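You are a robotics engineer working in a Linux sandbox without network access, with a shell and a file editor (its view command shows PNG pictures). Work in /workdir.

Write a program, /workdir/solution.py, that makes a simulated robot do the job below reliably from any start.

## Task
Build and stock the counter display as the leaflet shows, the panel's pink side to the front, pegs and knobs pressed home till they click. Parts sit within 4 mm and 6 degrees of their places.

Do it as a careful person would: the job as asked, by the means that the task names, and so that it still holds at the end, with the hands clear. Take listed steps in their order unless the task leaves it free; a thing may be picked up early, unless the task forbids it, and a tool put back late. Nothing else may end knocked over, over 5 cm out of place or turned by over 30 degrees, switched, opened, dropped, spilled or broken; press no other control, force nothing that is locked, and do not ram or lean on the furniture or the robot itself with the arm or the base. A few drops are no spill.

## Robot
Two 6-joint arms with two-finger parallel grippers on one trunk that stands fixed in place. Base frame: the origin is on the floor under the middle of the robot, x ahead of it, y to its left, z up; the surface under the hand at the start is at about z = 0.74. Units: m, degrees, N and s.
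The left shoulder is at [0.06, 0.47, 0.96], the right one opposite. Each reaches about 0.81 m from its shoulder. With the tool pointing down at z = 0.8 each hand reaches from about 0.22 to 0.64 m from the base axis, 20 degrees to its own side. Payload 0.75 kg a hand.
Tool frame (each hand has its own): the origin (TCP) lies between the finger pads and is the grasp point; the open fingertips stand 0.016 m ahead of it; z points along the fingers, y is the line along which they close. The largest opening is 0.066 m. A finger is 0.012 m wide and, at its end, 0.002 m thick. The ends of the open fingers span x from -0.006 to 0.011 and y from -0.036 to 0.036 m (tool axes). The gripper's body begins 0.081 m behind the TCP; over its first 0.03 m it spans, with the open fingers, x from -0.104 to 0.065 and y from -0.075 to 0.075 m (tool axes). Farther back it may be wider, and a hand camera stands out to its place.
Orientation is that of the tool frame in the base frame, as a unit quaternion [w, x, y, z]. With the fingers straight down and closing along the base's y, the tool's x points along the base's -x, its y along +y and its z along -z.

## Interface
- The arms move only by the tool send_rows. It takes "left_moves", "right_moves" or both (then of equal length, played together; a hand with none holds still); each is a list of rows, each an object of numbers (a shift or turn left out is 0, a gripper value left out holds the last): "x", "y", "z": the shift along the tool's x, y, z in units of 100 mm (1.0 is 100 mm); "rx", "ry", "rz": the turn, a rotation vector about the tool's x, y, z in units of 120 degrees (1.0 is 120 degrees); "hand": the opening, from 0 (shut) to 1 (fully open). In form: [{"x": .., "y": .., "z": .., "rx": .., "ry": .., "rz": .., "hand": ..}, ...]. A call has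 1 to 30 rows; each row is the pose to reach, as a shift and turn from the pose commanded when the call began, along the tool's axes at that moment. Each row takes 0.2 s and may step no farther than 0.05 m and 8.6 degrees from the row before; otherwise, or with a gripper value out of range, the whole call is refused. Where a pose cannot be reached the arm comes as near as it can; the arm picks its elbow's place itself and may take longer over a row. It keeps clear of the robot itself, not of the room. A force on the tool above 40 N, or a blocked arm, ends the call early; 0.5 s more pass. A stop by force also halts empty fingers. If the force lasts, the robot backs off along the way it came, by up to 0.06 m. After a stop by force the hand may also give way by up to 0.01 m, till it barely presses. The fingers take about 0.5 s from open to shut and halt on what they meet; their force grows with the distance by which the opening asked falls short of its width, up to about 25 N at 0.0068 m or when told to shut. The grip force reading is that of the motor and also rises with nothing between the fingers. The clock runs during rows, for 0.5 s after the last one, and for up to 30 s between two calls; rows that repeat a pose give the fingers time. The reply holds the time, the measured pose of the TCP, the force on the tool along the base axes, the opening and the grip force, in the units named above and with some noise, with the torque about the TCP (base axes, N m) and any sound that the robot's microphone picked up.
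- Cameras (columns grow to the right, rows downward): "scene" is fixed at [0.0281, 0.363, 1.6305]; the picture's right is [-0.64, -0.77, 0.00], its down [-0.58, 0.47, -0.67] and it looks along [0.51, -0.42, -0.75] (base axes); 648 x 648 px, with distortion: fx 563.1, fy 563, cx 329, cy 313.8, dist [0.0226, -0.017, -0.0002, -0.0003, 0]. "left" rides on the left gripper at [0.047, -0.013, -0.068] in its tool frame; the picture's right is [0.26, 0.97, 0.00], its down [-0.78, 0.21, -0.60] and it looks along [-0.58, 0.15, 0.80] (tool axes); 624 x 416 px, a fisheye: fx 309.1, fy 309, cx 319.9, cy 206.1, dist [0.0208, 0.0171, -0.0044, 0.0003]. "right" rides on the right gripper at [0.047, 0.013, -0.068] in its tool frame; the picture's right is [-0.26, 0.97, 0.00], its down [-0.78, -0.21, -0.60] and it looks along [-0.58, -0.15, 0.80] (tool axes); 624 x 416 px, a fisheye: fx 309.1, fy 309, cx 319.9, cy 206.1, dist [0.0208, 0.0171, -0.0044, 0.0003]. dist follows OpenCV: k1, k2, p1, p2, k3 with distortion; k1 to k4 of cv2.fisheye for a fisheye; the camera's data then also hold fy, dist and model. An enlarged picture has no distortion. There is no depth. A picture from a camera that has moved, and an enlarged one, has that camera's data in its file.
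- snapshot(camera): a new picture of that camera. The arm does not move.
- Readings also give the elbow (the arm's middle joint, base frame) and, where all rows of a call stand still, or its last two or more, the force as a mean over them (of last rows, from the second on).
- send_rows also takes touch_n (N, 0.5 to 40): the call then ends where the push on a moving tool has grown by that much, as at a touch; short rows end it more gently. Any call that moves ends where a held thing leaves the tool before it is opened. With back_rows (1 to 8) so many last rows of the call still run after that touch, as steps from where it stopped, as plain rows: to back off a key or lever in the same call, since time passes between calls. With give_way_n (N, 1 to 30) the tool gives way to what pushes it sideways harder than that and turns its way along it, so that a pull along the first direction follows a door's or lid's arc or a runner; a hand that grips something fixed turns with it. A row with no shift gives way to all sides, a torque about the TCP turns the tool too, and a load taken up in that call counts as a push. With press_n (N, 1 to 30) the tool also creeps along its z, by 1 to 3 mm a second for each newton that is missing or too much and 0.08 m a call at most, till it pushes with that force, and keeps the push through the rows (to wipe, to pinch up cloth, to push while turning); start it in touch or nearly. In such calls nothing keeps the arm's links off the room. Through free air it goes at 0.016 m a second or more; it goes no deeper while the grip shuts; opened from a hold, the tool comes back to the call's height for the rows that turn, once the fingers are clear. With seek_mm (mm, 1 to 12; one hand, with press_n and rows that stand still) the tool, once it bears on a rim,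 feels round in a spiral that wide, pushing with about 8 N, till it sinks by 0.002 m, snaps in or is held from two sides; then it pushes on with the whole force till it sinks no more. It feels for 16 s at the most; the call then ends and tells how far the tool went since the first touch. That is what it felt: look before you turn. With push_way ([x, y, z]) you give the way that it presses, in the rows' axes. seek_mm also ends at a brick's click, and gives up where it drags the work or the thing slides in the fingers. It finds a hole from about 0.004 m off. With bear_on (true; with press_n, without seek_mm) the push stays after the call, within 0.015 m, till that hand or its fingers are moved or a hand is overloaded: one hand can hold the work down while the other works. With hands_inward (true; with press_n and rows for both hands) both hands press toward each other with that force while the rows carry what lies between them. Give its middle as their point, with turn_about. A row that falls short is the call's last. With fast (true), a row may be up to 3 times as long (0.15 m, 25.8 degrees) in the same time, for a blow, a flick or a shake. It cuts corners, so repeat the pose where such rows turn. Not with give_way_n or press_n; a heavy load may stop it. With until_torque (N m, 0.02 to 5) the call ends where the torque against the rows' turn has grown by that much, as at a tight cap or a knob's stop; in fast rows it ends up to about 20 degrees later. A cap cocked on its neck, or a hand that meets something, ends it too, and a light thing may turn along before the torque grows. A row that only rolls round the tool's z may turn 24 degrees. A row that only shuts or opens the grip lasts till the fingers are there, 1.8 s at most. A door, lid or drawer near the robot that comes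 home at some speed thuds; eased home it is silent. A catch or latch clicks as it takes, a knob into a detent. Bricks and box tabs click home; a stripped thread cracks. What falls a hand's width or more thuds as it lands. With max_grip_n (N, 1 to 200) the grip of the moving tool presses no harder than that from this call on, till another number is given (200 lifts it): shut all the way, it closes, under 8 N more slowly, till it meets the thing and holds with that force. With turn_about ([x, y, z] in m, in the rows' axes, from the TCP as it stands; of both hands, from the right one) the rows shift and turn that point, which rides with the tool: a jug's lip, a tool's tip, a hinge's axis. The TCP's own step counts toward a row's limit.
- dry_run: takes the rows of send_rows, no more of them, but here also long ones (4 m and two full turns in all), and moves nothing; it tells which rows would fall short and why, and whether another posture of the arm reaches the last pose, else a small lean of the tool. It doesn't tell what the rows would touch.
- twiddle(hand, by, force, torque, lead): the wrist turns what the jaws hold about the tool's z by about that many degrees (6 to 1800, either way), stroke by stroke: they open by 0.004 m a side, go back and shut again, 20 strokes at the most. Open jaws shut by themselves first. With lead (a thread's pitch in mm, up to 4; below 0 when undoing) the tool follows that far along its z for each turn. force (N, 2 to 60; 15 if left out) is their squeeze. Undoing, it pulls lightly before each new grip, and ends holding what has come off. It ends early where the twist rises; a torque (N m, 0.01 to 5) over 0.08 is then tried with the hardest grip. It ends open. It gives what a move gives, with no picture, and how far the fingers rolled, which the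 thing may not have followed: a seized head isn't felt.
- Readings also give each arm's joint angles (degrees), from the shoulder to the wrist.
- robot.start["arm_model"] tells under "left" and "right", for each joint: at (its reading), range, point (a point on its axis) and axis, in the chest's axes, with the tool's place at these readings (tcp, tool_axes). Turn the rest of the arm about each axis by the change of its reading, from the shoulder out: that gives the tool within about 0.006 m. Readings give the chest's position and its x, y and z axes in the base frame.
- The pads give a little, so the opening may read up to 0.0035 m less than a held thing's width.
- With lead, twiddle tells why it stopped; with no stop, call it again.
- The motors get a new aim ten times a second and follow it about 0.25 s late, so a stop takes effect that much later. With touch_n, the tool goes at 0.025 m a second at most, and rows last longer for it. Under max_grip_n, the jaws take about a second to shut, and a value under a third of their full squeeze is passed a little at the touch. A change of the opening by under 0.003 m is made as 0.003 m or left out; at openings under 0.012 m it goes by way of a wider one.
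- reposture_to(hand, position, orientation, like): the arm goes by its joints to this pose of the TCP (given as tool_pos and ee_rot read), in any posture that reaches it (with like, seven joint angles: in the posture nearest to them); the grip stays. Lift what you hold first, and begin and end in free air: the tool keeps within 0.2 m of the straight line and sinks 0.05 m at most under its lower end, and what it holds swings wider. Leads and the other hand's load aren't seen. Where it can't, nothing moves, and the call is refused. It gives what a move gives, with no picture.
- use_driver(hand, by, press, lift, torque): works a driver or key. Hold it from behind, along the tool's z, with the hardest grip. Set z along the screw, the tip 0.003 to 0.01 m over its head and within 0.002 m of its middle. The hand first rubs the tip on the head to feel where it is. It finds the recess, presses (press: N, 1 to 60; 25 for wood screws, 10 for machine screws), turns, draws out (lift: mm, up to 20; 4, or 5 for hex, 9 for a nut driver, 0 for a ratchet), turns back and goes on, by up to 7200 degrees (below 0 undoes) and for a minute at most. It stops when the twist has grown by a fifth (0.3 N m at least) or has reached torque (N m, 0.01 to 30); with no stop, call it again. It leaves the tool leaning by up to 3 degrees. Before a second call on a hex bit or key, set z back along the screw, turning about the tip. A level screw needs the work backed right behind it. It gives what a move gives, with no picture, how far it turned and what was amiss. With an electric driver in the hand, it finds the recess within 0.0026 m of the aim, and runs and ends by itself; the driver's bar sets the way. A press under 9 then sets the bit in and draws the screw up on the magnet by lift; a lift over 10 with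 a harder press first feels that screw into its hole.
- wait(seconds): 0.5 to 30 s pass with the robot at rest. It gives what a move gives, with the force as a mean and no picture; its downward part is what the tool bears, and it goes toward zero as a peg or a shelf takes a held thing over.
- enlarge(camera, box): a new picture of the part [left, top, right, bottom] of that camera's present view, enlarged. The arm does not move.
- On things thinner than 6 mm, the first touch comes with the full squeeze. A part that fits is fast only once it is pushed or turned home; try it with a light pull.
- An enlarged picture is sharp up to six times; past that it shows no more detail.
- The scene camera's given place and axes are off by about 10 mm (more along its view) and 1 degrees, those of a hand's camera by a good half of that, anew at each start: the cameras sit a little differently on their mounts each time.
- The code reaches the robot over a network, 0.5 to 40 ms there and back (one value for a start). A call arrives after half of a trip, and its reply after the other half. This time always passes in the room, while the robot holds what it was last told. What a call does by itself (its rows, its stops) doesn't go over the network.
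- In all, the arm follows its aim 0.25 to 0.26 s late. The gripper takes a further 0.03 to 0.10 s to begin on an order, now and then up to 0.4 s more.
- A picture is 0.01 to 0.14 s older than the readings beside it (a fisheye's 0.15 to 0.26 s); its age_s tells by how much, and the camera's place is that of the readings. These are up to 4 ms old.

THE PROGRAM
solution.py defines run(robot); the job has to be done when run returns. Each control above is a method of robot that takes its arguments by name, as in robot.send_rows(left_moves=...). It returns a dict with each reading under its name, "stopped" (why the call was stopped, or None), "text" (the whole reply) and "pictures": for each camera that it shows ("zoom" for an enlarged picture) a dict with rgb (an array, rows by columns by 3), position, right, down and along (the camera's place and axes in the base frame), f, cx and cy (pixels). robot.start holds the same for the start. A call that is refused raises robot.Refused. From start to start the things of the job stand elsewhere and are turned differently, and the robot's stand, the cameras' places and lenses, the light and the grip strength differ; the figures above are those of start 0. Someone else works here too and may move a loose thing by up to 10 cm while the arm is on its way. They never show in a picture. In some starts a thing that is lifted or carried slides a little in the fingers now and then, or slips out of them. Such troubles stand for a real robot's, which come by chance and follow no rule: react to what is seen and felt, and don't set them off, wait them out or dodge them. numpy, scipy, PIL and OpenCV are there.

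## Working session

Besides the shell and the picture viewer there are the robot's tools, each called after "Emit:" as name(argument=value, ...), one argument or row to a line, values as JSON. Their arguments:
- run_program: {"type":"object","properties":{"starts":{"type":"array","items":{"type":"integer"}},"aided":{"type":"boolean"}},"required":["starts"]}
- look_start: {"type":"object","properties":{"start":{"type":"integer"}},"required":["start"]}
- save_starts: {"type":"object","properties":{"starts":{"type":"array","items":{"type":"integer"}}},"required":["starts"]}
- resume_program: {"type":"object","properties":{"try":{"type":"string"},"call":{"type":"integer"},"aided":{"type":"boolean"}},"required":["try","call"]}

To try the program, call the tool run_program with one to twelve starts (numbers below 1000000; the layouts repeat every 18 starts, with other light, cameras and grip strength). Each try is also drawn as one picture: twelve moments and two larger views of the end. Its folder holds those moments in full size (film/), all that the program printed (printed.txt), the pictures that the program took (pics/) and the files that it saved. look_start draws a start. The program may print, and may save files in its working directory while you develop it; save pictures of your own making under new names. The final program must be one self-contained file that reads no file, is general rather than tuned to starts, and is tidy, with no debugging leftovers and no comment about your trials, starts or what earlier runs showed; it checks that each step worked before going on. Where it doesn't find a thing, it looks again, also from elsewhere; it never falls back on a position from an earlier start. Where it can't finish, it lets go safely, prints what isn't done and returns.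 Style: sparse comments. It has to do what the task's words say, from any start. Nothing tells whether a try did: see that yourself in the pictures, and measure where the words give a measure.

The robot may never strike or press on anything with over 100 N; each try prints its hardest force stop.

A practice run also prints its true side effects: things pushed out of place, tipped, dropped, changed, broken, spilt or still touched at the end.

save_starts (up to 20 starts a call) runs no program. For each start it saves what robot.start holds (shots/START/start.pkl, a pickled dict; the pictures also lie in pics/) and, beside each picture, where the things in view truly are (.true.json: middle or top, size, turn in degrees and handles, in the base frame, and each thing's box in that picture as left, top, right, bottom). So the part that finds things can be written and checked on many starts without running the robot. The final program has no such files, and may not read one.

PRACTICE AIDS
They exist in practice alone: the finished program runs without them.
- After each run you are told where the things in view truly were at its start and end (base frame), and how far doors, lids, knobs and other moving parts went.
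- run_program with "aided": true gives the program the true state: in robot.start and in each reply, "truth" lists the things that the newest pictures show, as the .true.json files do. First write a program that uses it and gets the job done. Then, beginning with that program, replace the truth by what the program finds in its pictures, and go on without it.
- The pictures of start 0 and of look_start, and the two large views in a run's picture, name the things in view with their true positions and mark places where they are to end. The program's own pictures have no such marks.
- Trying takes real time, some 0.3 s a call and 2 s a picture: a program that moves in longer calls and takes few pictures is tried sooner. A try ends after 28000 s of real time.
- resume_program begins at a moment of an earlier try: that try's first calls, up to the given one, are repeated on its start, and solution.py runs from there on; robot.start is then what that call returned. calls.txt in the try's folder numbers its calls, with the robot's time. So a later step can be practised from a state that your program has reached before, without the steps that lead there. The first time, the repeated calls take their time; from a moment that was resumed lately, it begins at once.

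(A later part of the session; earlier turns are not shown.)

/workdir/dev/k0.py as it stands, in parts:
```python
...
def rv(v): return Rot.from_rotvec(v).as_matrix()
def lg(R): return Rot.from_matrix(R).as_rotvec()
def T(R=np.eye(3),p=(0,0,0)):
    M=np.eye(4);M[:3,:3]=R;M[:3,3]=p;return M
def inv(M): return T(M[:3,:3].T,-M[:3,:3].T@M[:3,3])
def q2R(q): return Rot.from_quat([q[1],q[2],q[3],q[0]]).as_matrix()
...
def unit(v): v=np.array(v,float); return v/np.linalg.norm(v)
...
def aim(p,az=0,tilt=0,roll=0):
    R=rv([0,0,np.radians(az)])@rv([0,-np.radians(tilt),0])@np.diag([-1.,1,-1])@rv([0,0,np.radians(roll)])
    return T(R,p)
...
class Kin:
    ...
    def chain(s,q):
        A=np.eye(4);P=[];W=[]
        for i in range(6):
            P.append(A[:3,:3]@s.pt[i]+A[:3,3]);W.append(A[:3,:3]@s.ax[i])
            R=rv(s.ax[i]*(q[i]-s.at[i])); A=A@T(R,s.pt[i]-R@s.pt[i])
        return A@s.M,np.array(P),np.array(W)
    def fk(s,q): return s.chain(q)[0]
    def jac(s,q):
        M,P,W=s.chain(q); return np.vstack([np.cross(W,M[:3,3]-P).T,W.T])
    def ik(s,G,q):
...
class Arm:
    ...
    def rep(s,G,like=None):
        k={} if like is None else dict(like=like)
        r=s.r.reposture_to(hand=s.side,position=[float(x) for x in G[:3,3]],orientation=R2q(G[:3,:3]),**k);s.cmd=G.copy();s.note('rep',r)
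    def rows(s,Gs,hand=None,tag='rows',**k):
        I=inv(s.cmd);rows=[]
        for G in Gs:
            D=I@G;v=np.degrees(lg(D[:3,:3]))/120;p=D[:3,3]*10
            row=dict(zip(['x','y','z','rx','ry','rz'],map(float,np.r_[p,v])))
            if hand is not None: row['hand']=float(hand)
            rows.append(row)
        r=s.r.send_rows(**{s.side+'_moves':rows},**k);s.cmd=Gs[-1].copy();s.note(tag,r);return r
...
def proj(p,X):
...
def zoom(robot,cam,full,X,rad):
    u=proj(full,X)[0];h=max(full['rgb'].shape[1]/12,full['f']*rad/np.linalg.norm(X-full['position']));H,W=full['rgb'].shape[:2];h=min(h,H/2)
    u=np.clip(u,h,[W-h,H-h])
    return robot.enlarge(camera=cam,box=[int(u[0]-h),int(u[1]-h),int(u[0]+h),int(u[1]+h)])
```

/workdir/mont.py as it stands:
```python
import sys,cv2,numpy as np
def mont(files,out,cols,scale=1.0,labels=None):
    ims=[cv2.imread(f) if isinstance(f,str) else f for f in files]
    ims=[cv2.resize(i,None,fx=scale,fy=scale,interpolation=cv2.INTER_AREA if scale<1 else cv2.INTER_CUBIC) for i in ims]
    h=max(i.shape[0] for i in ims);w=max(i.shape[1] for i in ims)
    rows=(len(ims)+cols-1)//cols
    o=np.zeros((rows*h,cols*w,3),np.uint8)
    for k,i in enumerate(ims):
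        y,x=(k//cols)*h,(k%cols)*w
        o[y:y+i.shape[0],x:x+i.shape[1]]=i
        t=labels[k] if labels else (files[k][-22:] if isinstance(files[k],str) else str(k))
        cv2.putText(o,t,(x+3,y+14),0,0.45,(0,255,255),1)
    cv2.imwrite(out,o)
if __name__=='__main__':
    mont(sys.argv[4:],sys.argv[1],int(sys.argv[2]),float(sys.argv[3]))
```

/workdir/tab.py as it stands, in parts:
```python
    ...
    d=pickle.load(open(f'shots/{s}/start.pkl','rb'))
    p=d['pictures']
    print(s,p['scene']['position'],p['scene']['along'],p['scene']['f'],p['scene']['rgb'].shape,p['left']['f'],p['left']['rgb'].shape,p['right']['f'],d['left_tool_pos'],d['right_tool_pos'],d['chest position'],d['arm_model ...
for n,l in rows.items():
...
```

```bash
cd /workdir; cat data/o.txt
```

```text
up [-0.05  0.08 -2.06  1.24  4.99 -1.38]
down [-0.02  0.14  0.15  0.38  0.26 -0.33] [-1.4  -0.9  -2.9  -0.31  0.49  0.04]
up [-0.03  0.07 -2.26  1.14  5.   -1.25]
down [-0.05  0.29 -0.29  0.6   0.41 -0.52] [-0.1   0.3  -1.8  -0.19  0.49  0.11]
up [-0.03  0.26 -2.24  1.18  5.06 -1.24]
down [ 0.01  0.24  0.14  0.43  0.17 -0.43] [-1.6  -0.3  -3.4  -0.33  0.44  0.18]
4 0.2 [ 0.    0.23  0.18  0.43  0.13 -0.43]
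4 0.4 [-0.02  0.25  0.42  0.48 -0.02 -0.46]
4 0.6 [-0.11  0.36  0.34  0.78  0.69 -0.86]
4 0.8 [-0.14  0.35  0.36  0.9   0.64 -0.98]
4 1.0 [-0.04  0.34  0.38 -0.45  0.75  0.4 ]
4 1.2 [-0.03  0.35  0.4  -0.46  0.73  0.41]
4 1.4 [-0.04  0.35  0.34 -0.35  1.49  0.27]
4 1.6 [-0.03  0.36  0.33 -0.36  1.5   0.28]
4 1.8 [-0.01  0.37  0.3  -0.44  1.83  0.37]
4 2.0 [-0.02  0.39  0.3  -0.38  1.85  0.32]
4 1.8 [-0.03  0.37  0.36 -0.32  1.97  0.26]
4 1.6 [-0.03  0.42  0.35 -0.32  1.97  0.27]
4 1.4 [-0.02  0.43  0.34 -0.32  1.56  0.26]
4 1.2 [-0.02  0.44  0.32 -0.32  1.52  0.27]
4 1.0 [-0.02  0.44  0.32 -0.32  1.52  0.27]
4 0.8 [-0.    0.44  0.35 -0.4   0.94  0.34]
4 0.6 [-0.    0.44  0.35 -0.4   0.93  0.34]
4 0.4 [ 0.05  0.46  0.3  -0.5   0.54  0.59]
4 0.2 [ 0.06  0.47  0.31 -0.51  0.48  0.61]
4 0.0 [ 0.06  0.47  0.3  -0.52  0.49  0.61]
4 -0.2 [ 0.06  0.46  0.34 -0.01 -0.19 -0.18]
4 -0.4 [ 0.06  0.47  0.33 -0.02 -0.19 -0.17]
3 0.2 [ 0.07  0.55  0.31 -0.29  0.13  0.4 ]
3 0.4 [-0.01  0.56  0.31  0.52 -0.01 -0.1 ]
3 0.6 [-0.02  0.55  0.4   0.63 -0.08 -0.09]
3 0.8 [-0.03  0.55  0.42  0.63 -0.14 -0.1 ]
3 1.0 [-0.04  0.57  0.37  0.95 -0.05  0.09]
3 1.2 [-0.04  0.56  0.38  0.94 -0.06  0.1 ]
3 1.4 [-0.    0.56  0.39  1.65 -0.06 -0.17]
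3 1.6 [-0.02  0.55  0.43  1.75 -0.12 -0.26]
3 1.8 [-0.02  0.55  0.43  1.75 -0.13 -0.26]
3 2.0 [-0.02  0.58  0.37  1.92 -0.    0.1 ]
3 1.8 [-0.01  0.58  0.38  1.91 -0.01  0.11]
3 1.6 [ 0.    0.57  0.42  1.87 -0.04  0.01]
3 1.4 [-0.04  0.58  0.4   1.36 -0.05  0.13]
3 1.2 [-0.04  0.58  0.4   1.35 -0.05  0.13]
3 1.0 [-0.03  0.56  0.44  1.3  -0.1  -0.21]
3 0.8 [-0.03  0.57  0.44  1.3  -0.11 -0.21]
3 0.6 [-0.03  0.57  0.44  0.65 -0.08  0.08]
3 0.4 [-0.03  0.59  0.42  0.65 -0.07  0.07]
3 0.2 [-0.03  0.62  0.44  0.04 -0.09  0.31]
3 0.0 [-0.03  0.62  0.46  0.04 -0.06  0.31]
3 -0.2 [-0.04  0.62  0.44  0.06 -0.02 -0.15]
3 -0.4 [-0.01  0.64  0.42 -0.05  0.01 -0.05]
0 0.2 [ 0.07  0.63  0.44 -0.24  0.08  0.04]
0 0.4 [ 0.29  0.63  0.43 -0.22  0.1   0.36]
0 0.6 [0.47 0.63 0.4  0.01 0.24 0.01]
0 0.8 [ 0.72  0.66  0.36 -0.19  0.27  0.36]
0 1.0 [ 0.84  0.63  0.44  0.15  0.15 -0.06]
0 1.2 [ 1.06  0.65  0.35  0.1   0.17 -0.05]
0 1.4 [ 1.25  0.63  0.35  0.24  0.2  -0.2 ]
0 1.6 [ 1.35  0.64  0.37  0.3   0.15 -0.25]
0 1.8 [ 1.7   0.68  0.29 -0.05  0.25  0.32]
0 2.0 [ 1.76  0.64  0.36  0.18  0.17 -0.14]
0 1.8 [ 1.79  0.65  0.36  0.36  0.14 -0.32]
0 1.6 [ 1.7   0.67  0.29  0.44  0.42 -0.16]
0 1.4 [ 1.48  0.67  0.25  0.48  0.4  -0.28]
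0 1.2 [ 1.24  0.69  0.22  0.77  0.39 -0.77]
0 1.0 [ 1.26  0.67  0.24 -0.5   0.09  0.45]
0 0.8 [ 0.96  0.67  0.31 -0.3   0.02  0.11]
0 0.6 [ 0.79  0.69  0.29 -0.46  0.04  0.39]
0 0.4 [ 0.74  0.67  0.32 -0.45  0.03  0.41]
0 0.2 [ 0.48  0.76  0.32 -0.33  0.02  0.19]
0 0.0 [ 0.34  0.72  0.38 -0.22 -0.06  0.14]
0 -0.2 [ 0.07  0.73  0.4  -0.25  0.03  0.1 ]
0 -0.4 [-0.08  0.73  0.41 -0.29  0.02  0.26]
1 0.2 [-0.04  0.75  0.41 -0.27 -0.15  0.33]
1 0.4 [ 0.06  0.96  0.42 -0.41 -0.01  0.56]
1 0.6 [ 0.07  1.08  0.41 -0.52 -0.04  0.66]
1 0.8 [ 0.1   1.66  0.51 -0.25 -0.1   0.14]
1 1.0 [ 0.08  2.14  0.5  -0.24 -0.15  0.11]
1 1.2 [ 0.06  2.65  0.52 -0.15 -0.07  0.  ]
1 1.4 [ 0.09  2.85  0.45 -0.28 -0.03  0.08]
1 1.6 [ 0.09  3.44  0.51 -0.25  0.02  0.12]
1 1.8 [ 0.09  3.65  0.5  -0.26  0.03  0.13]
1 2.0 [ 0.08  4.16  0.51 -0.17  0.07  0.01]
1 1.8 [ 0.08  4.18  0.42 -0.09  0.32 -0.06]
1 1.6 [ 0.09  4.16  0.45  0.08  0.28 -0.15]
1 1.4 [ 0.08  4.16  0.43  0.34  0.31 -0.33]
1 1.2 [ 0.05  4.15  0.45  0.59  0.15 -0.52]
1 1.0 [ 0.1   4.12  0.47  0.03  0.25 -0.11]
1 0.8 [ 0.08  4.04  0.44  0.38  0.25 -0.43]
1 0.6 [ 0.08  3.59  0.37  0.01  0.16 -0.26]
1 0.4 [ 0.06  3.07  0.39 -0.02 -0.06  0.17]
1 0.2 [ 0.07  2.77  0.4  -0.1   0.14  0.18]
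1 0.0 [-0.02  2.33  0.41  0.32  0.21 -0.28]
1 -0.2 [ 0.01  1.88  0.37  0.19  0.21 -0.13]
1 -0.4 [ 0.    1.59  0.43  0.24  0.17 -0.21]
2 0.2 [-0.02  1.59  0.47  0.28 -0.07 -0.37]
2 0.4 [-0.11  1.57  0.81  0.24 -0.25 -0.36]
2 0.6 [-0.15  1.55  0.84  0.5  -0.15 -0.49]
2 0.8 [-0.09  1.57  0.98  0.36 -0.04 -0.32]
2 1.0 [-0.11  1.57  1.07  0.53 -0.06 -0.36]
2 1.2 [-0.13  1.55  1.28  0.23 -0.08 -0.16]
2 1.4 [-0.03  1.57  1.5  -0.28 -0.08  0.17]
2 1.6 [-0.02  1.57  1.78 -0.29 -0.07  0.19]
2 1.8 [-0.02  1.55  1.81 -0.3  -0.09  0.21]
2 2.0 [-0.01  1.5   2.11 -0.31 -0.09  0.25]
2 1.8 [-0.    1.48  2.1  -0.24  0.17  0.25]
2 1.6 [-0.02  1.47  2.12 -0.09  0.13  0.17]
2 1.4 [-0.03  1.47  2.09  0.07  0.35  0.12]
2 1.2 [-0.01  1.45  2.1  -0.01  0.19  0.26]
2 1.0 [-0.02  1.46  1.73  0.07  0.32  0.18]
2 0.8 [ 0.08  1.46  1.59 -0.15  0.48  0.06]
2 0.6 [ 0.06  1.45  1.4   0.3   0.41 -0.36]
2 0.4 [ 0.08  1.47  1.29  0.46  0.01 -0.34]
2 0.2 [ 0.06  1.42  1.08  0.48 -0.01 -0.38]
2 0.0 [ 0.04  1.44  0.99  0.11  0.03 -0.18]
2 -0.2 [ 0.04  1.39  0.89  0.07  0.02 -0.16]
2 -0.4 [ 0.05  1.34  0.58  0.34 -0.06 -0.36]
```

```bash
cd /workdir; cat > dev/an3.py <<'E'
import sys,glob; sys.path.insert(0,'/workdir/dev')
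from k0 import *
def grav(k,q):
    M,P,W=k.chain(q)
    pts=[(P[2],1,1.0),(P[4],4,0.7),(M[:3,3]-.12*M[:3,2]-.012*M[:3,0],6,1.0)]
    out=np.zeros(6)
    for p,n,m in pts:
        for i in range(min(n+1,6)): out[i]+=m*W[i]@np.cross(p-P[i],[0,0,-1.])
    return out
for side in ('left','right'):
  D=[]
  for f in glob.glob('data/ctl_*.pkl'):
    log,start=pickle.load(open(f,'rb'))
    k=Kin(start,side)
    for n,e in enumerate([e for e in log if e['side']==side]):
        r=e['r'];q=np.radians(r[side+'_joint angles'])[J]
        P=T(q2R(r[side+'_ee_rot']),r[side+'_tool_pos'])
        qm,_=k.ik(P,q);qc,er=k.ik(e['cmd'],q)
        qm=(qm+q)/2
        D.append((np.degrees(qm),np.degrees(qc),grav(k,qm),e['tag']))
  for i in range(6):
        A=[];b=[]
        for n in range(1,len(D)):
            mv=D[n][0][i]-D[n-1][0][i]
            if D[n][3]=='slow' and abs(mv)>.35 and np.sign(mv)==np.sign(D[n][1][i]-D[n-1][1][i]):
                g=D[n][2][i]; s=np.sign(mv)
                A.append([g,s,abs(g)*s]);b.append(D[n][1][i]-D[n][0][i])
        A=np.array(A);b=np.array(b)
        x=np.linalg.solve(A.T@A+1e-4*np.eye(A.shape[1]),A.T@b);res=A@x-b
        print(side,i,len(b),x.round(2),'rms',res.std().round(3),'max',abs(res).max().round(2),'g',A[:,0].min().round(2),A[:,0].max().round(2))
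E
python3 dev/an3.py
```

```text
left 0 96 [0.   0.11 0.  ] rms 0.101 max 0.33 g 0.0 0.0
left 1 95 [-1.45  0.43  0.69] rms 0.133 max 0.47 g 0.17 1.11
left 2 96 [-0.68  0.3   0.1 ] rms 0.21 max 0.78 g 0.49 0.59
left 3 96 [-7.58  0.06  1.83] rms 0.294 max 1.09 g -0.05 0.03
left 4 96 [-2.73  0.12  1.19] rms 0.233 max 0.69 g -0.01 0.08
left 5 96 [-7.53  0.15 -3.27] rms 0.305 max 1.02 g -0.01 0.01
right 0 96 [0.   0.13 0.  ] rms 0.103 max 0.26 g 0.0 0.0
right 1 96 [-1.42  0.52  0.63] rms 0.119 max 0.29 g 0.36 1.16
right 2 96 [-0.72  0.39  0.09] rms 0.173 max 0.49 g 0.42 0.58
right 3 96 [-5.33  0.17 -1.2 ] rms 0.271 max 0.89 g -0.05 0.03
right 4 96 [-3.51  0.23 -0.29] rms 0.191 max 0.44 g -0.02 0.07
right 5 96 [ -7.2    0.21 -26.97] rms 0.306 max 0.94 g -0.01 0.01
```

```bash
cd /workdir; cat >> dev/k0.py <<'E'

def grav(k,q):
    M,P,W=k.chain(q)
    pts=[(P[2],1,1.0),(P[4],4,0.7),(M[:3,3]-.12*M[:3,2]-.012*M[:3,0],6,1.0)]
    out=np.zeros(6)
    for p,n,m in pts:
        for i in range(min(n+1,6)): out[i]+=m*W[i]@np.cross(p-P[i],[0,0,-1.])
    return out
def lead(k,q,s):
    g=grav(k,q)
    return np.radians(-np.array([0,1.44,.7,5,3.2,5])*g+s*(np.array([.13,.47,.35,.15,.2,.18])+np.array([0,.66,.1,0,0,0])*abs(g)))
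def qnow(a): return (a.k.ik(a.pose,a.q)[0]+a.q)/2
def line(a,G,step=.02,turn=6,hold=1,hand=None,**kw):
    A=a.pose;w=lg(A[:3,:3].T@G[:3,:3]);d=G[:3,3]-A[:3,3]
    n=max(1,int(np.ceil(max(np.linalg.norm(d)/step,np.degrees(np.linalg.norm(w))/turn))))
    fs=list(np.arange(1,n)/n)+[1-.4/n,1-.12/n,1]
    q=a.q;Gs=[];s=np.zeros(6)
    for f in fs:
        q2,e=a.k.ik(T(A[:3,:3]@rv(w*f),A[:3,3]+d*f),q)
        if e>1e-3: print('unreach',e)
        s=np.sign(q2-q);q=q2;Gs.append(a.k.fk(q+lead(a.k,q,s)))
    Gs+=[Gs[-1]]*hold
    for i in range(0,len(Gs),30): r=a.rows(Gs[i:i+30],hand,**kw)
    return r
def settle(a,G,n=4,tol=.0006):
    errs=[]
    for it in range(n+1):
        d=G[:3,3]-a.pose[:3,3];w=lg(G[:3,:3]@a.pose[:3,:3].T);errs.append(round(float(np.linalg.norm(d))*1e3,1))
        if it==n or np.linalg.norm(d)<tol and np.linalg.norm(w)<.012: break
        q=a.k.ik(a.pose,a.q)[0];qc=a.k.ik(a.cmd,q)[0];Jm=a.k.jac(q)
        if np.linalg.norm(w)<.009: w=w*0
        Wt=np.array([1,1,1,.1,.1,.1]);A=Jm*Wt[:,None]
        dq=np.linalg.solve(A.T@A+np.diag([1e-5,1e-5,1e-5,1e-3,1e-3,1e-3]),A.T@(np.r_[d,w]*Wt))
        s=np.sign(dq);e=qc-q;th=lead(a.k,q,s)
        act=abs(dq)*np.linalg.norm(A,axis=0)>.0002
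        e2=np.where(act&((th-e)*s>0),e+(th-e)*.85,e)
        a.rows([a.k.fk(q+dq*act+e2)]*2)
    return errs
def grip(a,h,**kw): return a.rows([a.cmd],h,**kw)
E
cat > solution.py <<'E'
import sys; sys.path.insert(0,'/workdir/dev')
from k0 import *
def run(robot):
    log=[];L=Arm(robot,'left',log);R=Arm(robot,'right',log)
    out=open('/workdir/data/o.txt','a')
    def P(*x): print(*x,file=out,flush=True)
    sc=robot.start['pictures']['scene'];pics=[]
    tag=int(robot.start['left_tool_pos'][2]*1e4)
    rng=np.random.default_rng(tag)
    def keep(r,cam):
        p=list(r['pictures'].values())[0];pics.append(dict(p,cam=cam,left=dict(q=L.q,pose=L.pose,w=L.w),right=dict(q=R.q,pose=R.pose,w=R.w),cmd=(L.cmd,R.cmd)));return p
    L.rep(aim([.3,.62,1.05],20,10)); R.rep(aim([.3,-.62,1.05],-20,10))
    keep(robot.snapshot(camera='scene'),'scene')
    for X,rad in [([.6,-.1,.76],.2),([.72,.2,.8],.17),([.555,.245,.85],.14),([.595,-.4,.78],.09),([.466,-.4,.76],.12),([.46,.22,.75],.07),([.85,-.3,.9],.25)]:
        keep(zoom(robot,'scene',sc,np.array(X),rad),'scene')
    for a in (L,R):
        home=a.cmd.copy();s=1 if a is L else -1
        for i in range(22):
            while True:
                G=aim(np.array([.40,.06*s-.04,.98])+rng.uniform(-1,1,3)*[.1,.14,.07],-s*rng.uniform(0,80),rng.uniform(0,65),rng.uniform(-100,100))
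                q,e=a.k.ik(G,a.k.at)
                cam=G[:3,3]+G[:3,:3]@[.047,0,-.068];al=G[:3,:3]@[-.58,0,.8]
                ok=unit(np.array([.58,-.1,.76])-cam)@al>.87
                if e<1e-4 and q[2]>.5 and abs(q[4])>.3 and abs(q[3])<1.5 and ok and (G[1,3]<.05 or G[0,3]<.4): break
            G2=G.copy();G2[:3,3]+=rng.normal(size=3)*.01
            if a.pose[1,3]>.3: a.rep(aim([.32,.1,1.08],-50,20))
            a.rep(G2,like=[float(x) for x in np.insert(np.degrees(q),2,0)]);line(a,G);P(a.side,i,settle(a,G))
            keep(robot.snapshot(camera=a.side),a.side)
        if a is L: a.rep(aim([.32,.1,1.08],-50,20))
        a.rep(home)
    pickle.dump((pics,{k:v for k,v in robot.start.items() if k!='pictures'}),open('/workdir/data/cal_%d.pkl'%tag,'wb'))
E
rm data/o.txt
```

```text
(no output)
```

Emit:
run_program(
  starts=[3,17],
  aided=true,
)

```text
start 3: the program ran to its end; ended at 248 s after 250 calls; force stops 0; side effects: none; picture: runs/008_start3/film.png
truly, at the start (base frame, m): display base middle [0.566, -0.106, 0.757], turned -87.0 degrees; grooved post middle [0.555, 0.28, 0.854], turned -180.0 degrees; grooved post middle [0.555, 0.21, 0.854], turned -180.0 degrees; pink peg panel middle [0.746, 0.2, 0.81], turned -90.0 degrees; header sign middle [0.695, 0.2, 0.769], turned -90.0 degrees; red hair tie card middle [0.625, -0.442, 0.784], turned -90.0 degrees; yellow hair tie card middle [0.565, -0.358, 0.784], turned -90.0 degrees; blue hair tie card middle [0.625, -0.358, 0.784], turned -90.0 degrees; purple hair tie card middle [0.565, -0.442, 0.784], turned -90.0 degrees; black elastics tub middle [0.41, -0.153, 0.761], turned 78.0 degrees; orange elastics tub middle [0.589, 0.129, 0.761], turned -105.0 degrees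; green elastics tub middle [0.328, -0.154, 0.761], turned -139.0 degrees; pink post knob middle [0.46, 0.248, 0.76], turned -90.0 degrees; pink post knob middle [0.361, 0.002, 0.752], turned 44.0 degrees; display peg middle [0.466, -0.331, 0.761], turned -90.0 degrees; display peg middle [0.466, -0.377, 0.761], turned -90.0 degrees
truly, at the end (base frame, m): display base middle [0.566, -0.106, 0.757], turned -87.0 degrees; grooved post middle [0.555, 0.28, 0.854], turned -180.0 degrees; grooved post middle [0.555, 0.21, 0.854], turned -180.0 degrees; pink peg panel middle [0.746, 0.2, 0.81], turned -90.0 degrees; header sign middle [0.695, 0.2, 0.769], turned -90.0 degrees; red hair tie card middle [0.625, -0.442, 0.784], turned -90.0 degrees; yellow hair tie card middle [0.565, -0.358, 0.784], turned -90.0 degrees; blue hair tie card middle [0.625, -0.358, 0.784], turned -90.0 degrees; purple hair tie card middle [0.565, -0.442, 0.784], turned -90.0 degrees; black elastics tub middle [0.41, -0.153, 0.761], turned 78.0 degrees; orange elastics tub middle [0.589, 0.129, 0.761], turned -105.0 degrees; green elastics tub middle [0.328, -0.154, 0.761], turned -139.0 degrees; pink post knob middle [0.46, 0.248, 0.76], turned -90.0 degrees; pink post knob middle [0.361, 0.002, 0.752], turned 44.0 degrees; display peg middle [0.466, -0.331, 0.761], turned -90.0 degrees; display peg middle [0.466, -0.377, 0.761], turned -90.0 degrees

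start 17: the program ran to its end; ended at 256 s after 260 calls; force stops 0; side effects: none; picture: runs/008_start17/film.png
truly, at the start (base frame, m): display base middle [0.581, -0.085, 0.757], turned -90.0 degrees; grooved post middle [0.555, 0.28, 0.854], turned -180.0 degrees; grooved post middle [0.555, 0.21, 0.854], turned -180.0 degrees; pink peg panel middle [0.746, 0.2, 0.81], turned -90.0 degrees; header sign middle [0.695, 0.2, 0.769], turned -90.0 degrees; red hair tie card middle [0.625, -0.442, 0.784], turned -90.0 degrees; yellow hair tie card middle [0.565, -0.358, 0.784], turned -90.0 degrees; blue hair tie card middle [0.625, -0.358, 0.784], turned -90.0 degrees; purple hair tie card middle [0.565, -0.442, 0.784], turned -90.0 degrees; black elastics tub middle [0.723, -0.232, 0.761], turned -128.0 degrees; orange elastics tub middle [0.36, -0.066, 0.761], turned -84.0 degrees; green elastics tub middle [0.376, 0.312, 0.761], turned 134.0 degrees; pink post knob middle [0.46, 0.248, 0.76], turned -90.0 degrees; pink post knob middle [0.444, 0.078, 0.752], turned 52.0 degrees; display peg middle [0.466, -0.331, 0.761], turned -90.0 degrees; display peg middle [0.466, -0.377, 0.761], turned -90.0 degrees
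truly, at the end (base frame, m): display base middle [0.581, -0.085, 0.757], turned -90.0 degrees; grooved post middle [0.555, 0.28, 0.854], turned -180.0 degrees; grooved post middle [0.555, 0.21, 0.854], turned -180.0 degrees; pink peg panel middle [0.746, 0.2, 0.81], turned -90.0 degrees; header sign middle [0.695, 0.2, 0.769], turned -90.0 degrees; red hair tie card middle [0.625, -0.442, 0.784], turned -90.0 degrees; yellow hair tie card middle [0.565, -0.358, 0.784], turned -90.0 degrees; blue hair tie card middle [0.625, -0.358, 0.784], turned -90.0 degrees; purple hair tie card middle [0.565, -0.442, 0.784], turned -90.0 degrees; black elastics tub middle [0.723, -0.232, 0.761], turned -128.0 degrees; orange elastics tub middle [0.36, -0.066, 0.761], turned -84.0 degrees; green elastics tub middle [0.376, 0.312, 0.761], turned 134.0 degrees; pink post knob middle [0.46, 0.248, 0.76], turned -90.0 degrees; pink post knob middle [0.444, 0.078, 0.752], turned 52.0 degrees; display peg middle [0.466, -0.331, 0.761], turned -90.0 degrees; display peg middle [0.466, -0.377, 0.761], turned -90.0 degrees
```

```bash
cd /workdir; head -44 data/o.txt | cut -d' ' -f3- | paste - - - -; ls data; python3 -c "
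import pickle,glob,cv2
from mont import mont
pics,_=pickle.load(open('data/cal_10438.pkl','rb'))
mont([p['rgb'][...,::-1].copy() for p in pics[8:52:4]]+[cv2.resize(pics[0]['rgb'][...,::-1].copy(),(416,416))],'v/a.png',3,0.85)
"
```

```text
[0.9, 0.6, 0.5]	[1.4, 1.6, 1.6, 1.1, 0.9]	[0.7, 0.3]	[0.6, 0.4]
[1.5, 1.3, 1.9, 2.9, 1.5]	[0.7, 0.8, 0.6]	[1.4, 1.9, 2.5, 0.5]	[0.9, 0.6]
[1.4, 0.5]	[0.9, 0.4]	[0.6]	[1.8, 1.5, 1.5, 1.4, 1.9]
[0.8, 1.6, 1.1, 2.2, 0.7]	[1.2, 0.9, 1.6, 1.5, 1.5]	[0.6]	[0.8, 0.9, 1.2, 0.7, 0.6]
[1.4, 0.8, 0.6, 2.5, 2.4]	[0.9, 0.5]	[1.4, 2.3, 0.6, 1.8, 1.3]	[0.8, 0.2]
[1.5, 0.4]	[0.6]	[1.6, 0.6, 0.8, 2.1, 0.9]	[0.9, 1.8, 0.6, 0.3]
[1.1, 0.5]	[1.4, 2.4, 1.9, 2.6, 1.5]	[0.8, 0.8, 0.6]	[2.1, 0.6, 1.1, 1.5, 1.1]
[1.5, 0.4]	[1.8, 1.3, 1.0, 1.7, 1.2]	[1.0, 2.5, 0.6]	[0.9, 0.4]
[5.4, 4.6, 2.3, 3.3, 3.3]	[1.6, 0.9, 1.4, 2.4, 0.8]	[1.9, 1.8, 1.1, 0.4]	[0.9, 1.7, 1.5, 1.4, 1.1]
[0.6]	[1.6, 0.5]	[2.7, 0.9, 1.2, 1.7, 2.3]	[0.6]
[0.3]	[1.6, 0.9, 0.5]	[0.9, 1.1, 0.9, 1.4, 1.4]	[0.9, 0.4]
cal_10208.pkl
cal_10438.pkl
ctl0.pkl
ctl_10113.pkl
ctl_10281.pkl
o.txt
```

View /workdir/v/a.png

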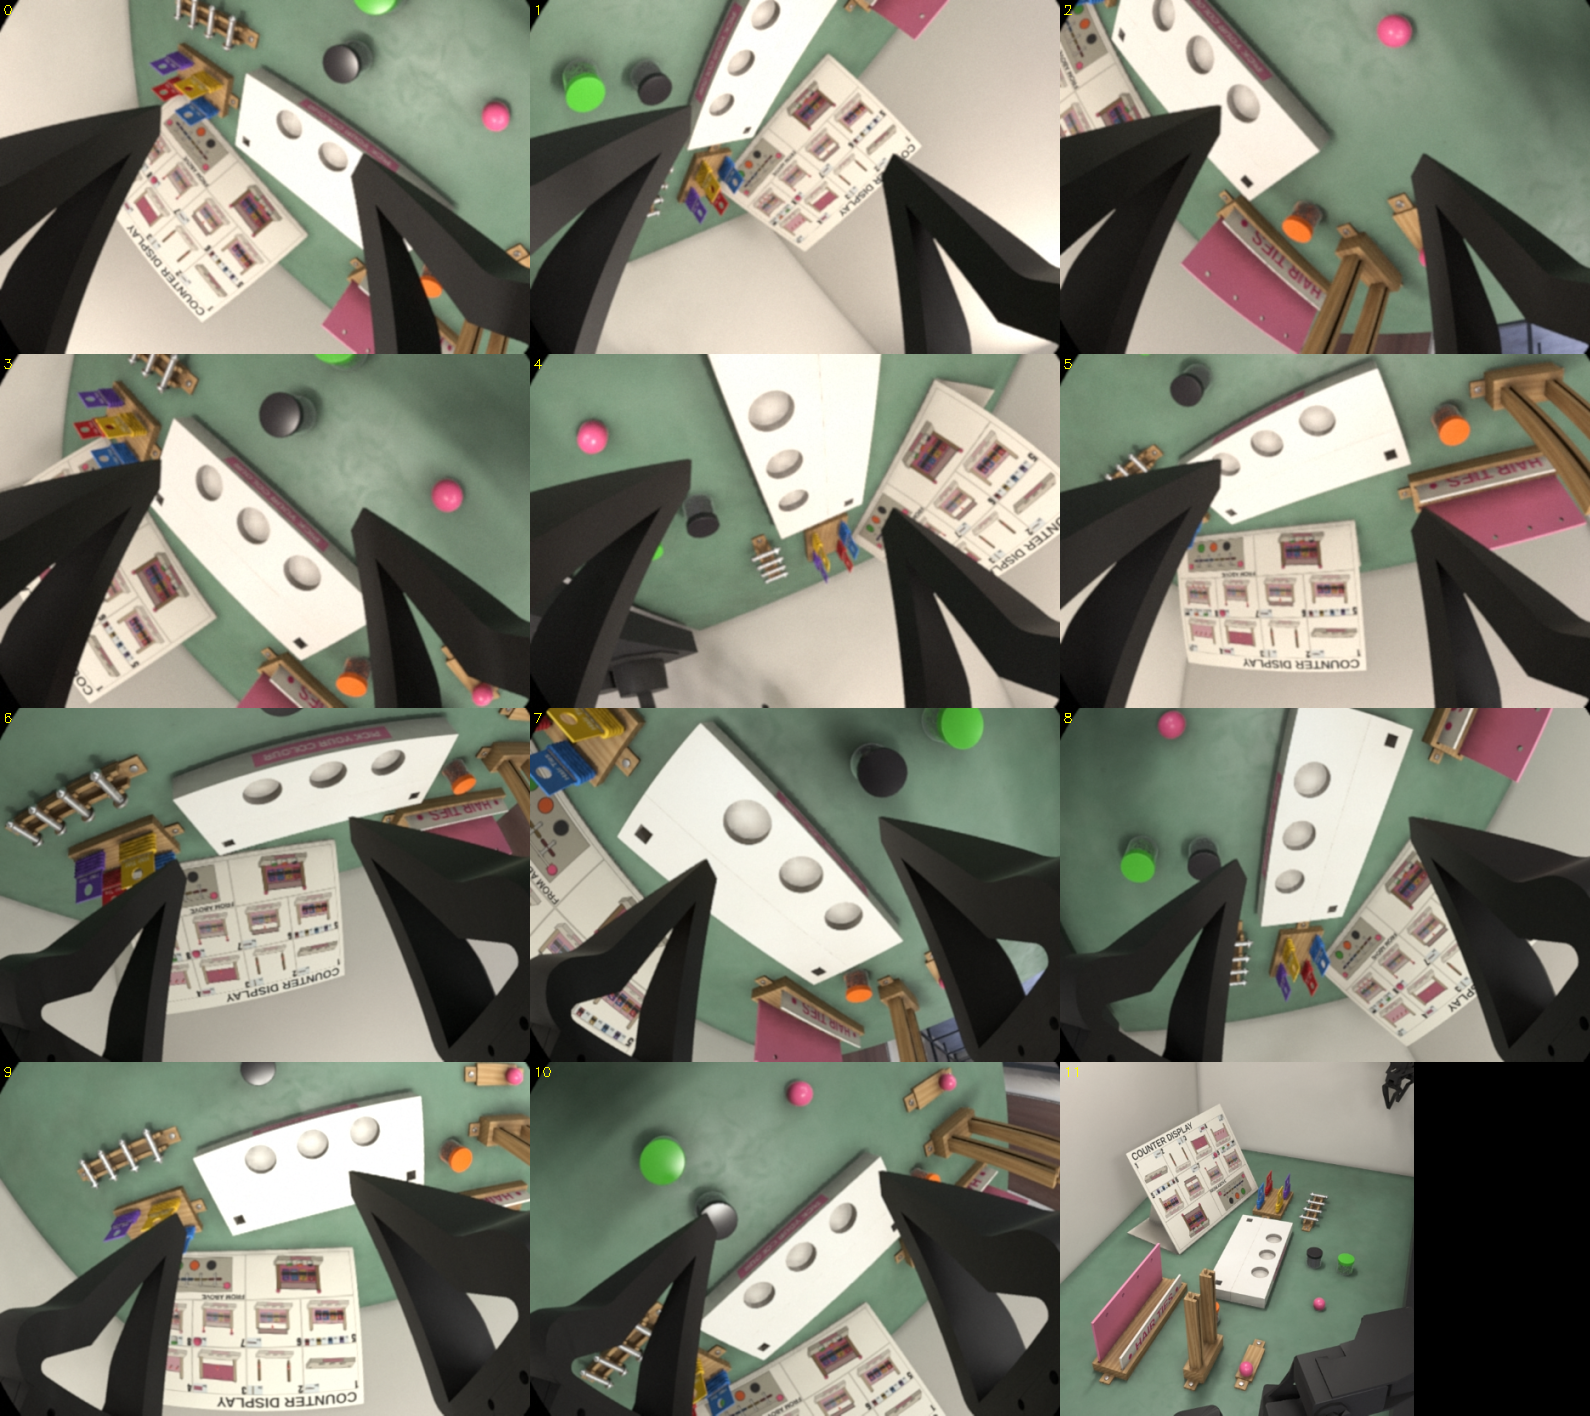

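```bash
cd /workdir; cat > dev/an4.py <<'E'
import sys,glob; sys.path.insert(0,'/workdir/dev');sys.path.insert(0,'/workdir')
from k0 import *
from mont import mont
ims=[]
for s in range(18):
    d=pickle.load(open(f'shots/{s}/start.pkl','rb'))
    o=[]
    for side in ('left','right'):
        p=d['pictures'][side];R=q2R(d[side+'_ee_rot']);t=np.array(d[side+'_tool_pos'])
        o+=[((p['position']-t)@R).round(3),(p['along']@R).round(2),p['cx'],p['cy'],p['dist'][:2]]
    print(s,*o)
    ims.append(d['pictures']['left']['rgb'][...,::-1].copy())
mont(ims,'v/a.png',5,0.5)
E
python3 dev/an4.py
```

```text
0 [ 0.048 -0.013 -0.069] [-0.57  0.15  0.8 ] 319.9 206.1 [0.0208 0.0171] [ 0.047  0.013 -0.068] [-0.57 -0.15  0.8 ] 319.9 206.1 [0.0208 0.0171]
1 [ 0.048 -0.012 -0.068] [-0.58  0.15  0.8 ] 319.9 206.1 [0.0208 0.0171] [ 0.046  0.013 -0.068] [-0.58 -0.15  0.8 ] 319.9 206.1 [0.0208 0.0171]
2 [ 0.047 -0.013 -0.069] [-0.58  0.15  0.8 ] 319.9 206.1 [0.0208 0.0171] [ 0.049  0.012 -0.068] [-0.58 -0.15  0.8 ] 319.9 206.1 [0.0208 0.0171]
3 [ 0.048 -0.013 -0.069] [-0.58  0.15  0.8 ] 319.9 206.1 [0.0208 0.0171] [ 0.048  0.014 -0.068] [-0.58 -0.15  0.8 ] 319.9 206.1 [0.0208 0.0171]
4 [ 0.047 -0.013 -0.068] [-0.58  0.15  0.8 ] 319.9 206.1 [0.0208 0.0171] [ 0.048  0.012 -0.068] [-0.58 -0.15  0.8 ] 319.9 206.1 [0.0208 0.0171]
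5 [ 0.048 -0.014 -0.069] [-0.58  0.15  0.8 ] 319.9 206.1 [0.0208 0.0171] [ 0.049  0.013 -0.068] [-0.58 -0.16  0.8 ] 319.9 206.1 [0.0208 0.0171]
6 [ 0.048 -0.013 -0.068] [-0.58  0.15  0.8 ] 319.9 206.1 [0.0208 0.0171] [ 0.048  0.014 -0.068] [-0.58 -0.15  0.8 ] 319.9 206.1 [0.0208 0.0171]
7 [ 0.047 -0.013 -0.068] [-0.58  0.15  0.8 ] 319.9 206.1 [0.0208 0.0171] [ 0.048  0.012 -0.068] [-0.58 -0.15  0.8 ] 319.9 206.1 [0.0208 0.0171]
8 [ 0.048 -0.013 -0.069] [-0.58  0.16  0.8 ] 319.9 206.1 [0.0208 0.0171] [ 0.048  0.014 -0.068] [-0.58 -0.15  0.8 ] 319.9 206.1 [0.0208 0.0171]
9 [ 0.047 -0.013 -0.069] [-0.58  0.15  0.8 ] 319.9 206.1 [0.0208 0.0171] [ 0.049  0.012 -0.069] [-0.58 -0.15  0.8 ] 319.9 206.1 [0.0208 0.0171]
10 [ 0.048 -0.012 -0.069] [-0.58  0.16  0.8 ] 319.9 206.1 [0.0208 0.0171] [ 0.046  0.013 -0.068] [-0.58 -0.15  0.8 ] 319.9 206.1 [0.0208 0.0171]
11 [ 0.047 -0.012 -0.069] [-0.58  0.16  0.8 ] 319.9 206.1 [0.0208 0.0171] [ 0.047  0.011 -0.068] [-0.58 -0.15  0.8 ] 319.9 206.1 [0.0208 0.0171]
12 [ 0.048 -0.013 -0.069] [-0.58  0.16  0.8 ] 319.9 206.1 [0.0208 0.0171] [ 0.048  0.013 -0.068] [-0.58 -0.15  0.8 ] 319.9 206.1 [0.0208 0.0171]
13 [ 0.048 -0.012 -0.069] [-0.58  0.15  0.8 ] 319.9 206.1 [0.0208 0.0171] [ 0.047  0.014 -0.068] [-0.58 -0.15  0.8 ] 319.9 206.1 [0.0208 0.0171]
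14 [ 0.047 -0.012 -0.068] [-0.58  0.15  0.8 ] 319.9 206.1 [0.0208 0.0171] [ 0.047  0.012 -0.068] [-0.58 -0.15  0.8 ] 319.9 206.1 [0.0208 0.0171]
15 [ 0.047 -0.012 -0.069] [-0.58  0.15  0.8 ] 319.9 206.1 [0.0208 0.0171] [ 0.047  0.012 -0.069] [-0.58 -0.15  0.8 ] 319.9 206.1 [0.0208 0.0171]
16 [ 0.047 -0.013 -0.069] [-0.58  0.15  0.8 ] 319.9 206.1 [0.0208 0.0171] [ 0.048  0.012 -0.068] [-0.58 -0.15  0.8 ] 319.9 206.1 [0.0208 0.0171]
17 [ 0.047 -0.013 -0.068] [-0.58  0.15  0.8 ] 319.9 206.1 [0.0208 0.0171] [ 0.048  0.012 -0.069] [-0.58 -0.15  0.8 ] 319.9 206.1 [0.0208 0.0171]
```

View /workdir/v/a.png

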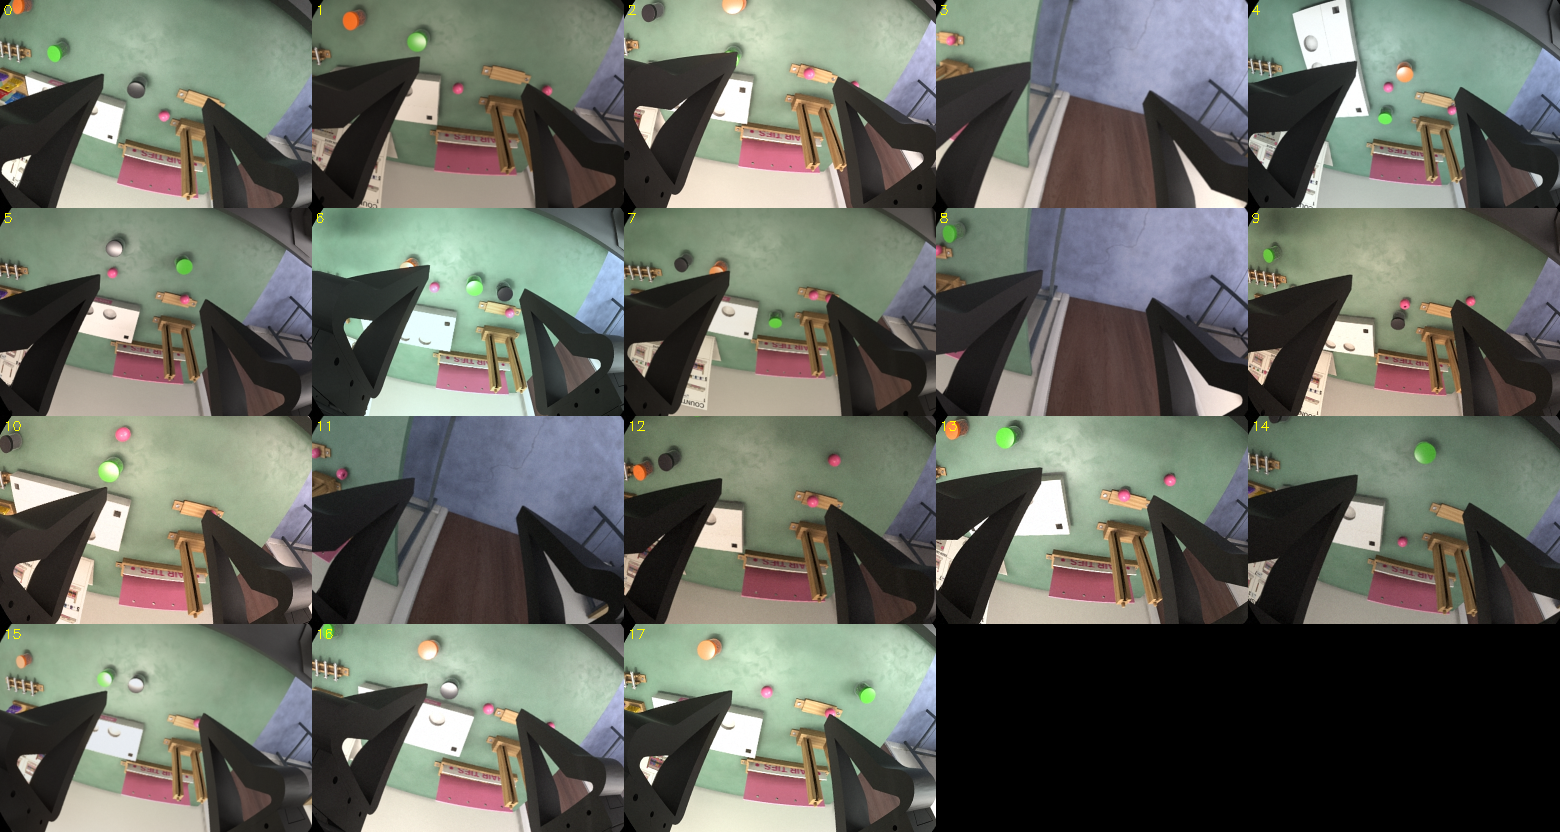

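```bash
cd /workdir; cat > dev/m0.py <<'E'
import sys; sys.path.insert(0,'/workdir/dev');sys.path.insert(0,'/workdir')
from k0 import *
import cv2,json
from scipy.optimize import least_squares
def load(f):
    p={k:(np.array(v) if isinstance(v,list) else v) for k,v in json.load(open(f.replace('.png','.json'))).items()};p['rgb']=cv2.imread(f)[...,::-1].copy();return p
def moved(p,x,c=None):
    q=dict(p);R=rv(x[3:6])
    for k in('right','down','along'): q[k]=R@p[k]
    q['position']=p['position']+x[:3];return q
def ray(p,u):
    return unit(p['right']*(u[0]-p['cx'])/p['f']+p['down']*(u[1]-p['cy'])/p['f']+p['along'])
def hit(p,u,ax,val):
    d=ray(p,u);return p['position']+d*(val-p['position'][ax])/d[ax]
def boxedges(lo,hi):
    E=[];c=np.array([lo,hi],float)
    for a in range(3):
        b,d=(a+1)%3,(a+2)%3
        for i in(0,1):
            for j in(0,1):
                A=np.zeros(3);A[b]=c[i,b];A[d]=c[j,d];B=A.copy();A[a]=lo[a];B[a]=hi[a]
                E.append((A,B,np.eye(3)[b]*(2*i-1),np.eye(3)[d]*(2*j-1)))
    return E
def samples(E,M,n=20):
    o=[]
    for A,B,n1,n2 in E:
        for f in (np.arange(n)+.5)/n: o.append([M[:3,:3]@(A+(B-A)*f)+M[:3,3],M[:3,:3]@unit(B-A),M[:3,:3]@n1,M[:3,:3]@n2])
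    return np.array(o)
def circ(c,r,ax,M,inward=False,n=40,face=1):
    o=[];e=np.eye(3);a,b=e[(ax+1)%3],e[(ax+2)%3]
    for t in np.arange(n)*2*np.pi/n:
        d=a*np.cos(t)+b*np.sin(t);o.append([M[:3,:3]@(np.array(c)+r*d)+M[:3,3],M[:3,:3]@np.cross(e[ax],d),M[:3,:3]@e[ax]*face,M[:3,:3]@d*(-1 if inward else 1)])
    return np.array(o)
def find(p,S,rng):
    v=p['position']-S[:,0];vis=((v*S[:,2]).sum(1)>0)|((v*S[:,3]).sum(1)>0)
    u=proj(p,S[:,0]);t=proj(p,S[:,0]+1e-4*S[:,1])-u;t/=np.linalg.norm(t,axis=1)[:,None];n=t[:,::-1]*[1,-1]
    H,W=p['rgb'].shape[:2];vis&=(u>3).all(1)&(u<[W-4,H-4]).all(1)
    ks=np.arange(-rng-2,rng+2.1,.5);im=p['rgb'].astype(np.float32);pr=0
    for o in(-2,-1,0,1,2):
        g=(u[:,None]+ks[None,:,None]*n[:,None]+o*t[:,None]).astype(np.float32);pr=pr+cv2.remap(im,g[...,0],g[...,1],cv2.INTER_LINEAR)/5
    g=np.linalg.norm(pr[:,4:]-pr[:,:-4],axis=2);kk=ks[2:-2]
    i=np.argmax(g[:,1:-1],1)+1;r=np.arange(len(i));a,b,c=g[r,i-1],g[r,i],g[r,i+1]
    off=kk[i]+.5*np.clip((a-c)/(2*(a-2*b+c)-1e-6),-.5,.5)
    return vis&(b>14),u+off[:,None]*n,n
def fit(pics,model,x0,rngs=(25,12,6,3,2),prior=None):
    x=np.array(x0,float)
    for rng in rngs:
        ps,Ss=model(x);C=[find(p,S,rng) for p,S in zip(ps,Ss)]
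        def res(x):
            ps,Ss=model(x)
            return np.concatenate([((proj(p,S[:,0])-u)*n).sum(1)[ok] for p,S,(ok,u,n) in zip(ps,Ss,C)]+([] if prior is None else [(x-x0)/prior]))
        s=least_squares(res,x,loss='cauchy',f_scale=rng/5,x_scale=1e-3,max_nfev=15);x=s.x
    r=res(x);print('n',len(r),'med',np.median(abs(r)).round(3));return x
def draw(p,S,sc=1,col=(0,255,255)):
    im=cv2.resize(p['rgb'][...,::-1],None,fx=sc,fy=sc,interpolation=cv2.INTER_CUBIC)
    v=p['position']-S[:,0];vis=((v*S[:,2]).sum(1)>0)|((v*S[:,3]).sum(1)>0)
    for u in proj(p,S[vis,0]):
        if abs(u).max()<5000: cv2.circle(im,tuple(int(x) for x in np.round((u+.5)*sc-.5)),1,col,-1)
    return im
def Rz(d): return rv([0,0,np.radians(d)])
E
cat > dev/m1.py <<'E'
from m0 import *
from mont import mont
pics=[load(f'/workdir/runs/003_start3/pics/00{i}_zoom.png') for i in (6,7,8,9)]
pics+=pickle.load(open('/workdir/data/cal_10438.pkl','rb'))[0][1:7]
def model(x):
    M=T(Rz(-87+np.degrees(x[8])),[.566+x[6],-.106+x[7],.757])
    su,sv,sw,ru,rv_,rr=x[9:15]
    S=[samples(boxedges([-.165,-.075,-.017],[.165,.075,.017]),M)]
    Mp=T(Rz(-90)@rv([np.radians(90)+x[15],0,0]),[.746+x[16],.2,.81]);S.append(samples(boxedges([-.1365,-.066,-.0025],[.1365,.066,.0025]),Mp)[:80])
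    S.append(samples(boxedges([-.1365,-.066,-.0025],[.1365,.066,.0025]),Mp)[80:160])
    if full:
        for s in(-1,1): S.append(samples([e for e in boxedges([s*su-sw,sv-sw,0],[s*su+sw,sv+sw,.017]) if e[0][2]>.01],M,6))
        for s in(-1,0,1): S.append(circ([s*ru,rv_,.017],rr,2,M,True))
    S=np.concatenate(S)
    return [moved(p,x) for p in pics],[S]*len(pics)
full=False
x0=np.r_[np.zeros(9),.14,.05,.008,.07,-.04,.023,0,0]
pr=np.r_[[.02]*3,[.03]*3,.0003,.0003,.005,[.01]*6,.05,.0003]
x=x0.copy()
# start from the base's corners
c=np.array([[-.165,-.075,.017],[.165,-.075,.017],[.165,.075,.017],[-.165,-.075,-.017]])@Rz(-87).T+[.566,-.106,.757]
uu=np.array([[1086-648,531],[1252-648,80],[957-648,31],[1084-648,588]])
pp=np.array([[.7435,.3365,.876],[.7435,.0635,.876]]);up=np.array([[769-648,1017-648],[1048-648,678-648]])
s=least_squares(lambda x:np.r_[(proj(moved(pics[1],x),c)-uu).ravel(),(proj(moved(pics[3],x),pp)-up).ravel()*.3,x/pr[:6]],np.zeros(6));print(s.x,s.fun)
x0[:6]=s.x
x=fit(pics,model,x0,(8,4,2),pr);print(x)
p=moved(pics[1],x);M=T(Rz(-87+np.degrees(x[8])),[.566+x[6],-.106+x[7],.757])
for u in [(984,53),(1016,57),(1007,75),(975,70),(1092,175),(1188,175),(1006,374),(1111,374),(1051,268),(1151,268),(882,488)]:
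    print(u,(inv(M)@np.r_[hit(p,(u[0]-648,u[1]),2,.774),1])[:3])
np.save('/workdir/data/cam3.npy',x)
ps,Ss=model(x);mont([draw(p,S) for p,S in zip(ps[4:],Ss)],'/workdir/v/a.png',3,.8)
E
cd dev; python3 m1.py
```

```text
[-0.0021 -0.002  -0.0025  0.0025  0.0006 -0.0085] [ 0.0897 -2.0846  0.0519 -0.3949  0.0836  0.0959 -0.4491  2.3909  0.937  -0.1418  0.0025  0.0883 -0.1039 -0.1023 -0.1258  0.083   0.0195 -0.2843]Traceback (most recent call last):
  File "/workdir/dev/m1.py", line 26, in <module>
    x=fit(pics,model,x0,(8,4,2),pr);print(x)
  File "/workdir/dev/m0.py", line 48, in fit
    ps,Ss=model(x);C=[find(p,S,rng) for p,S in zip(ps,Ss)]
          ~~~~~^^^
  File "/workdir/dev/m1.py", line 15, in model
    return [moved(p,x) for p in pics],[S]*len(pics)
            ~~~~~^^^^^
  File "/workdir/dev/m0.py", line 9, in moved
    for k in('right','down','along'): q[k]=R@p[k]
                                           ~^~~~~
ValueError: matmul: Input operand 1 does not have enough dimensions (has 0, gufunc core with signature (n?,k),(k,m?)->(n?,m?) requires 1)
```

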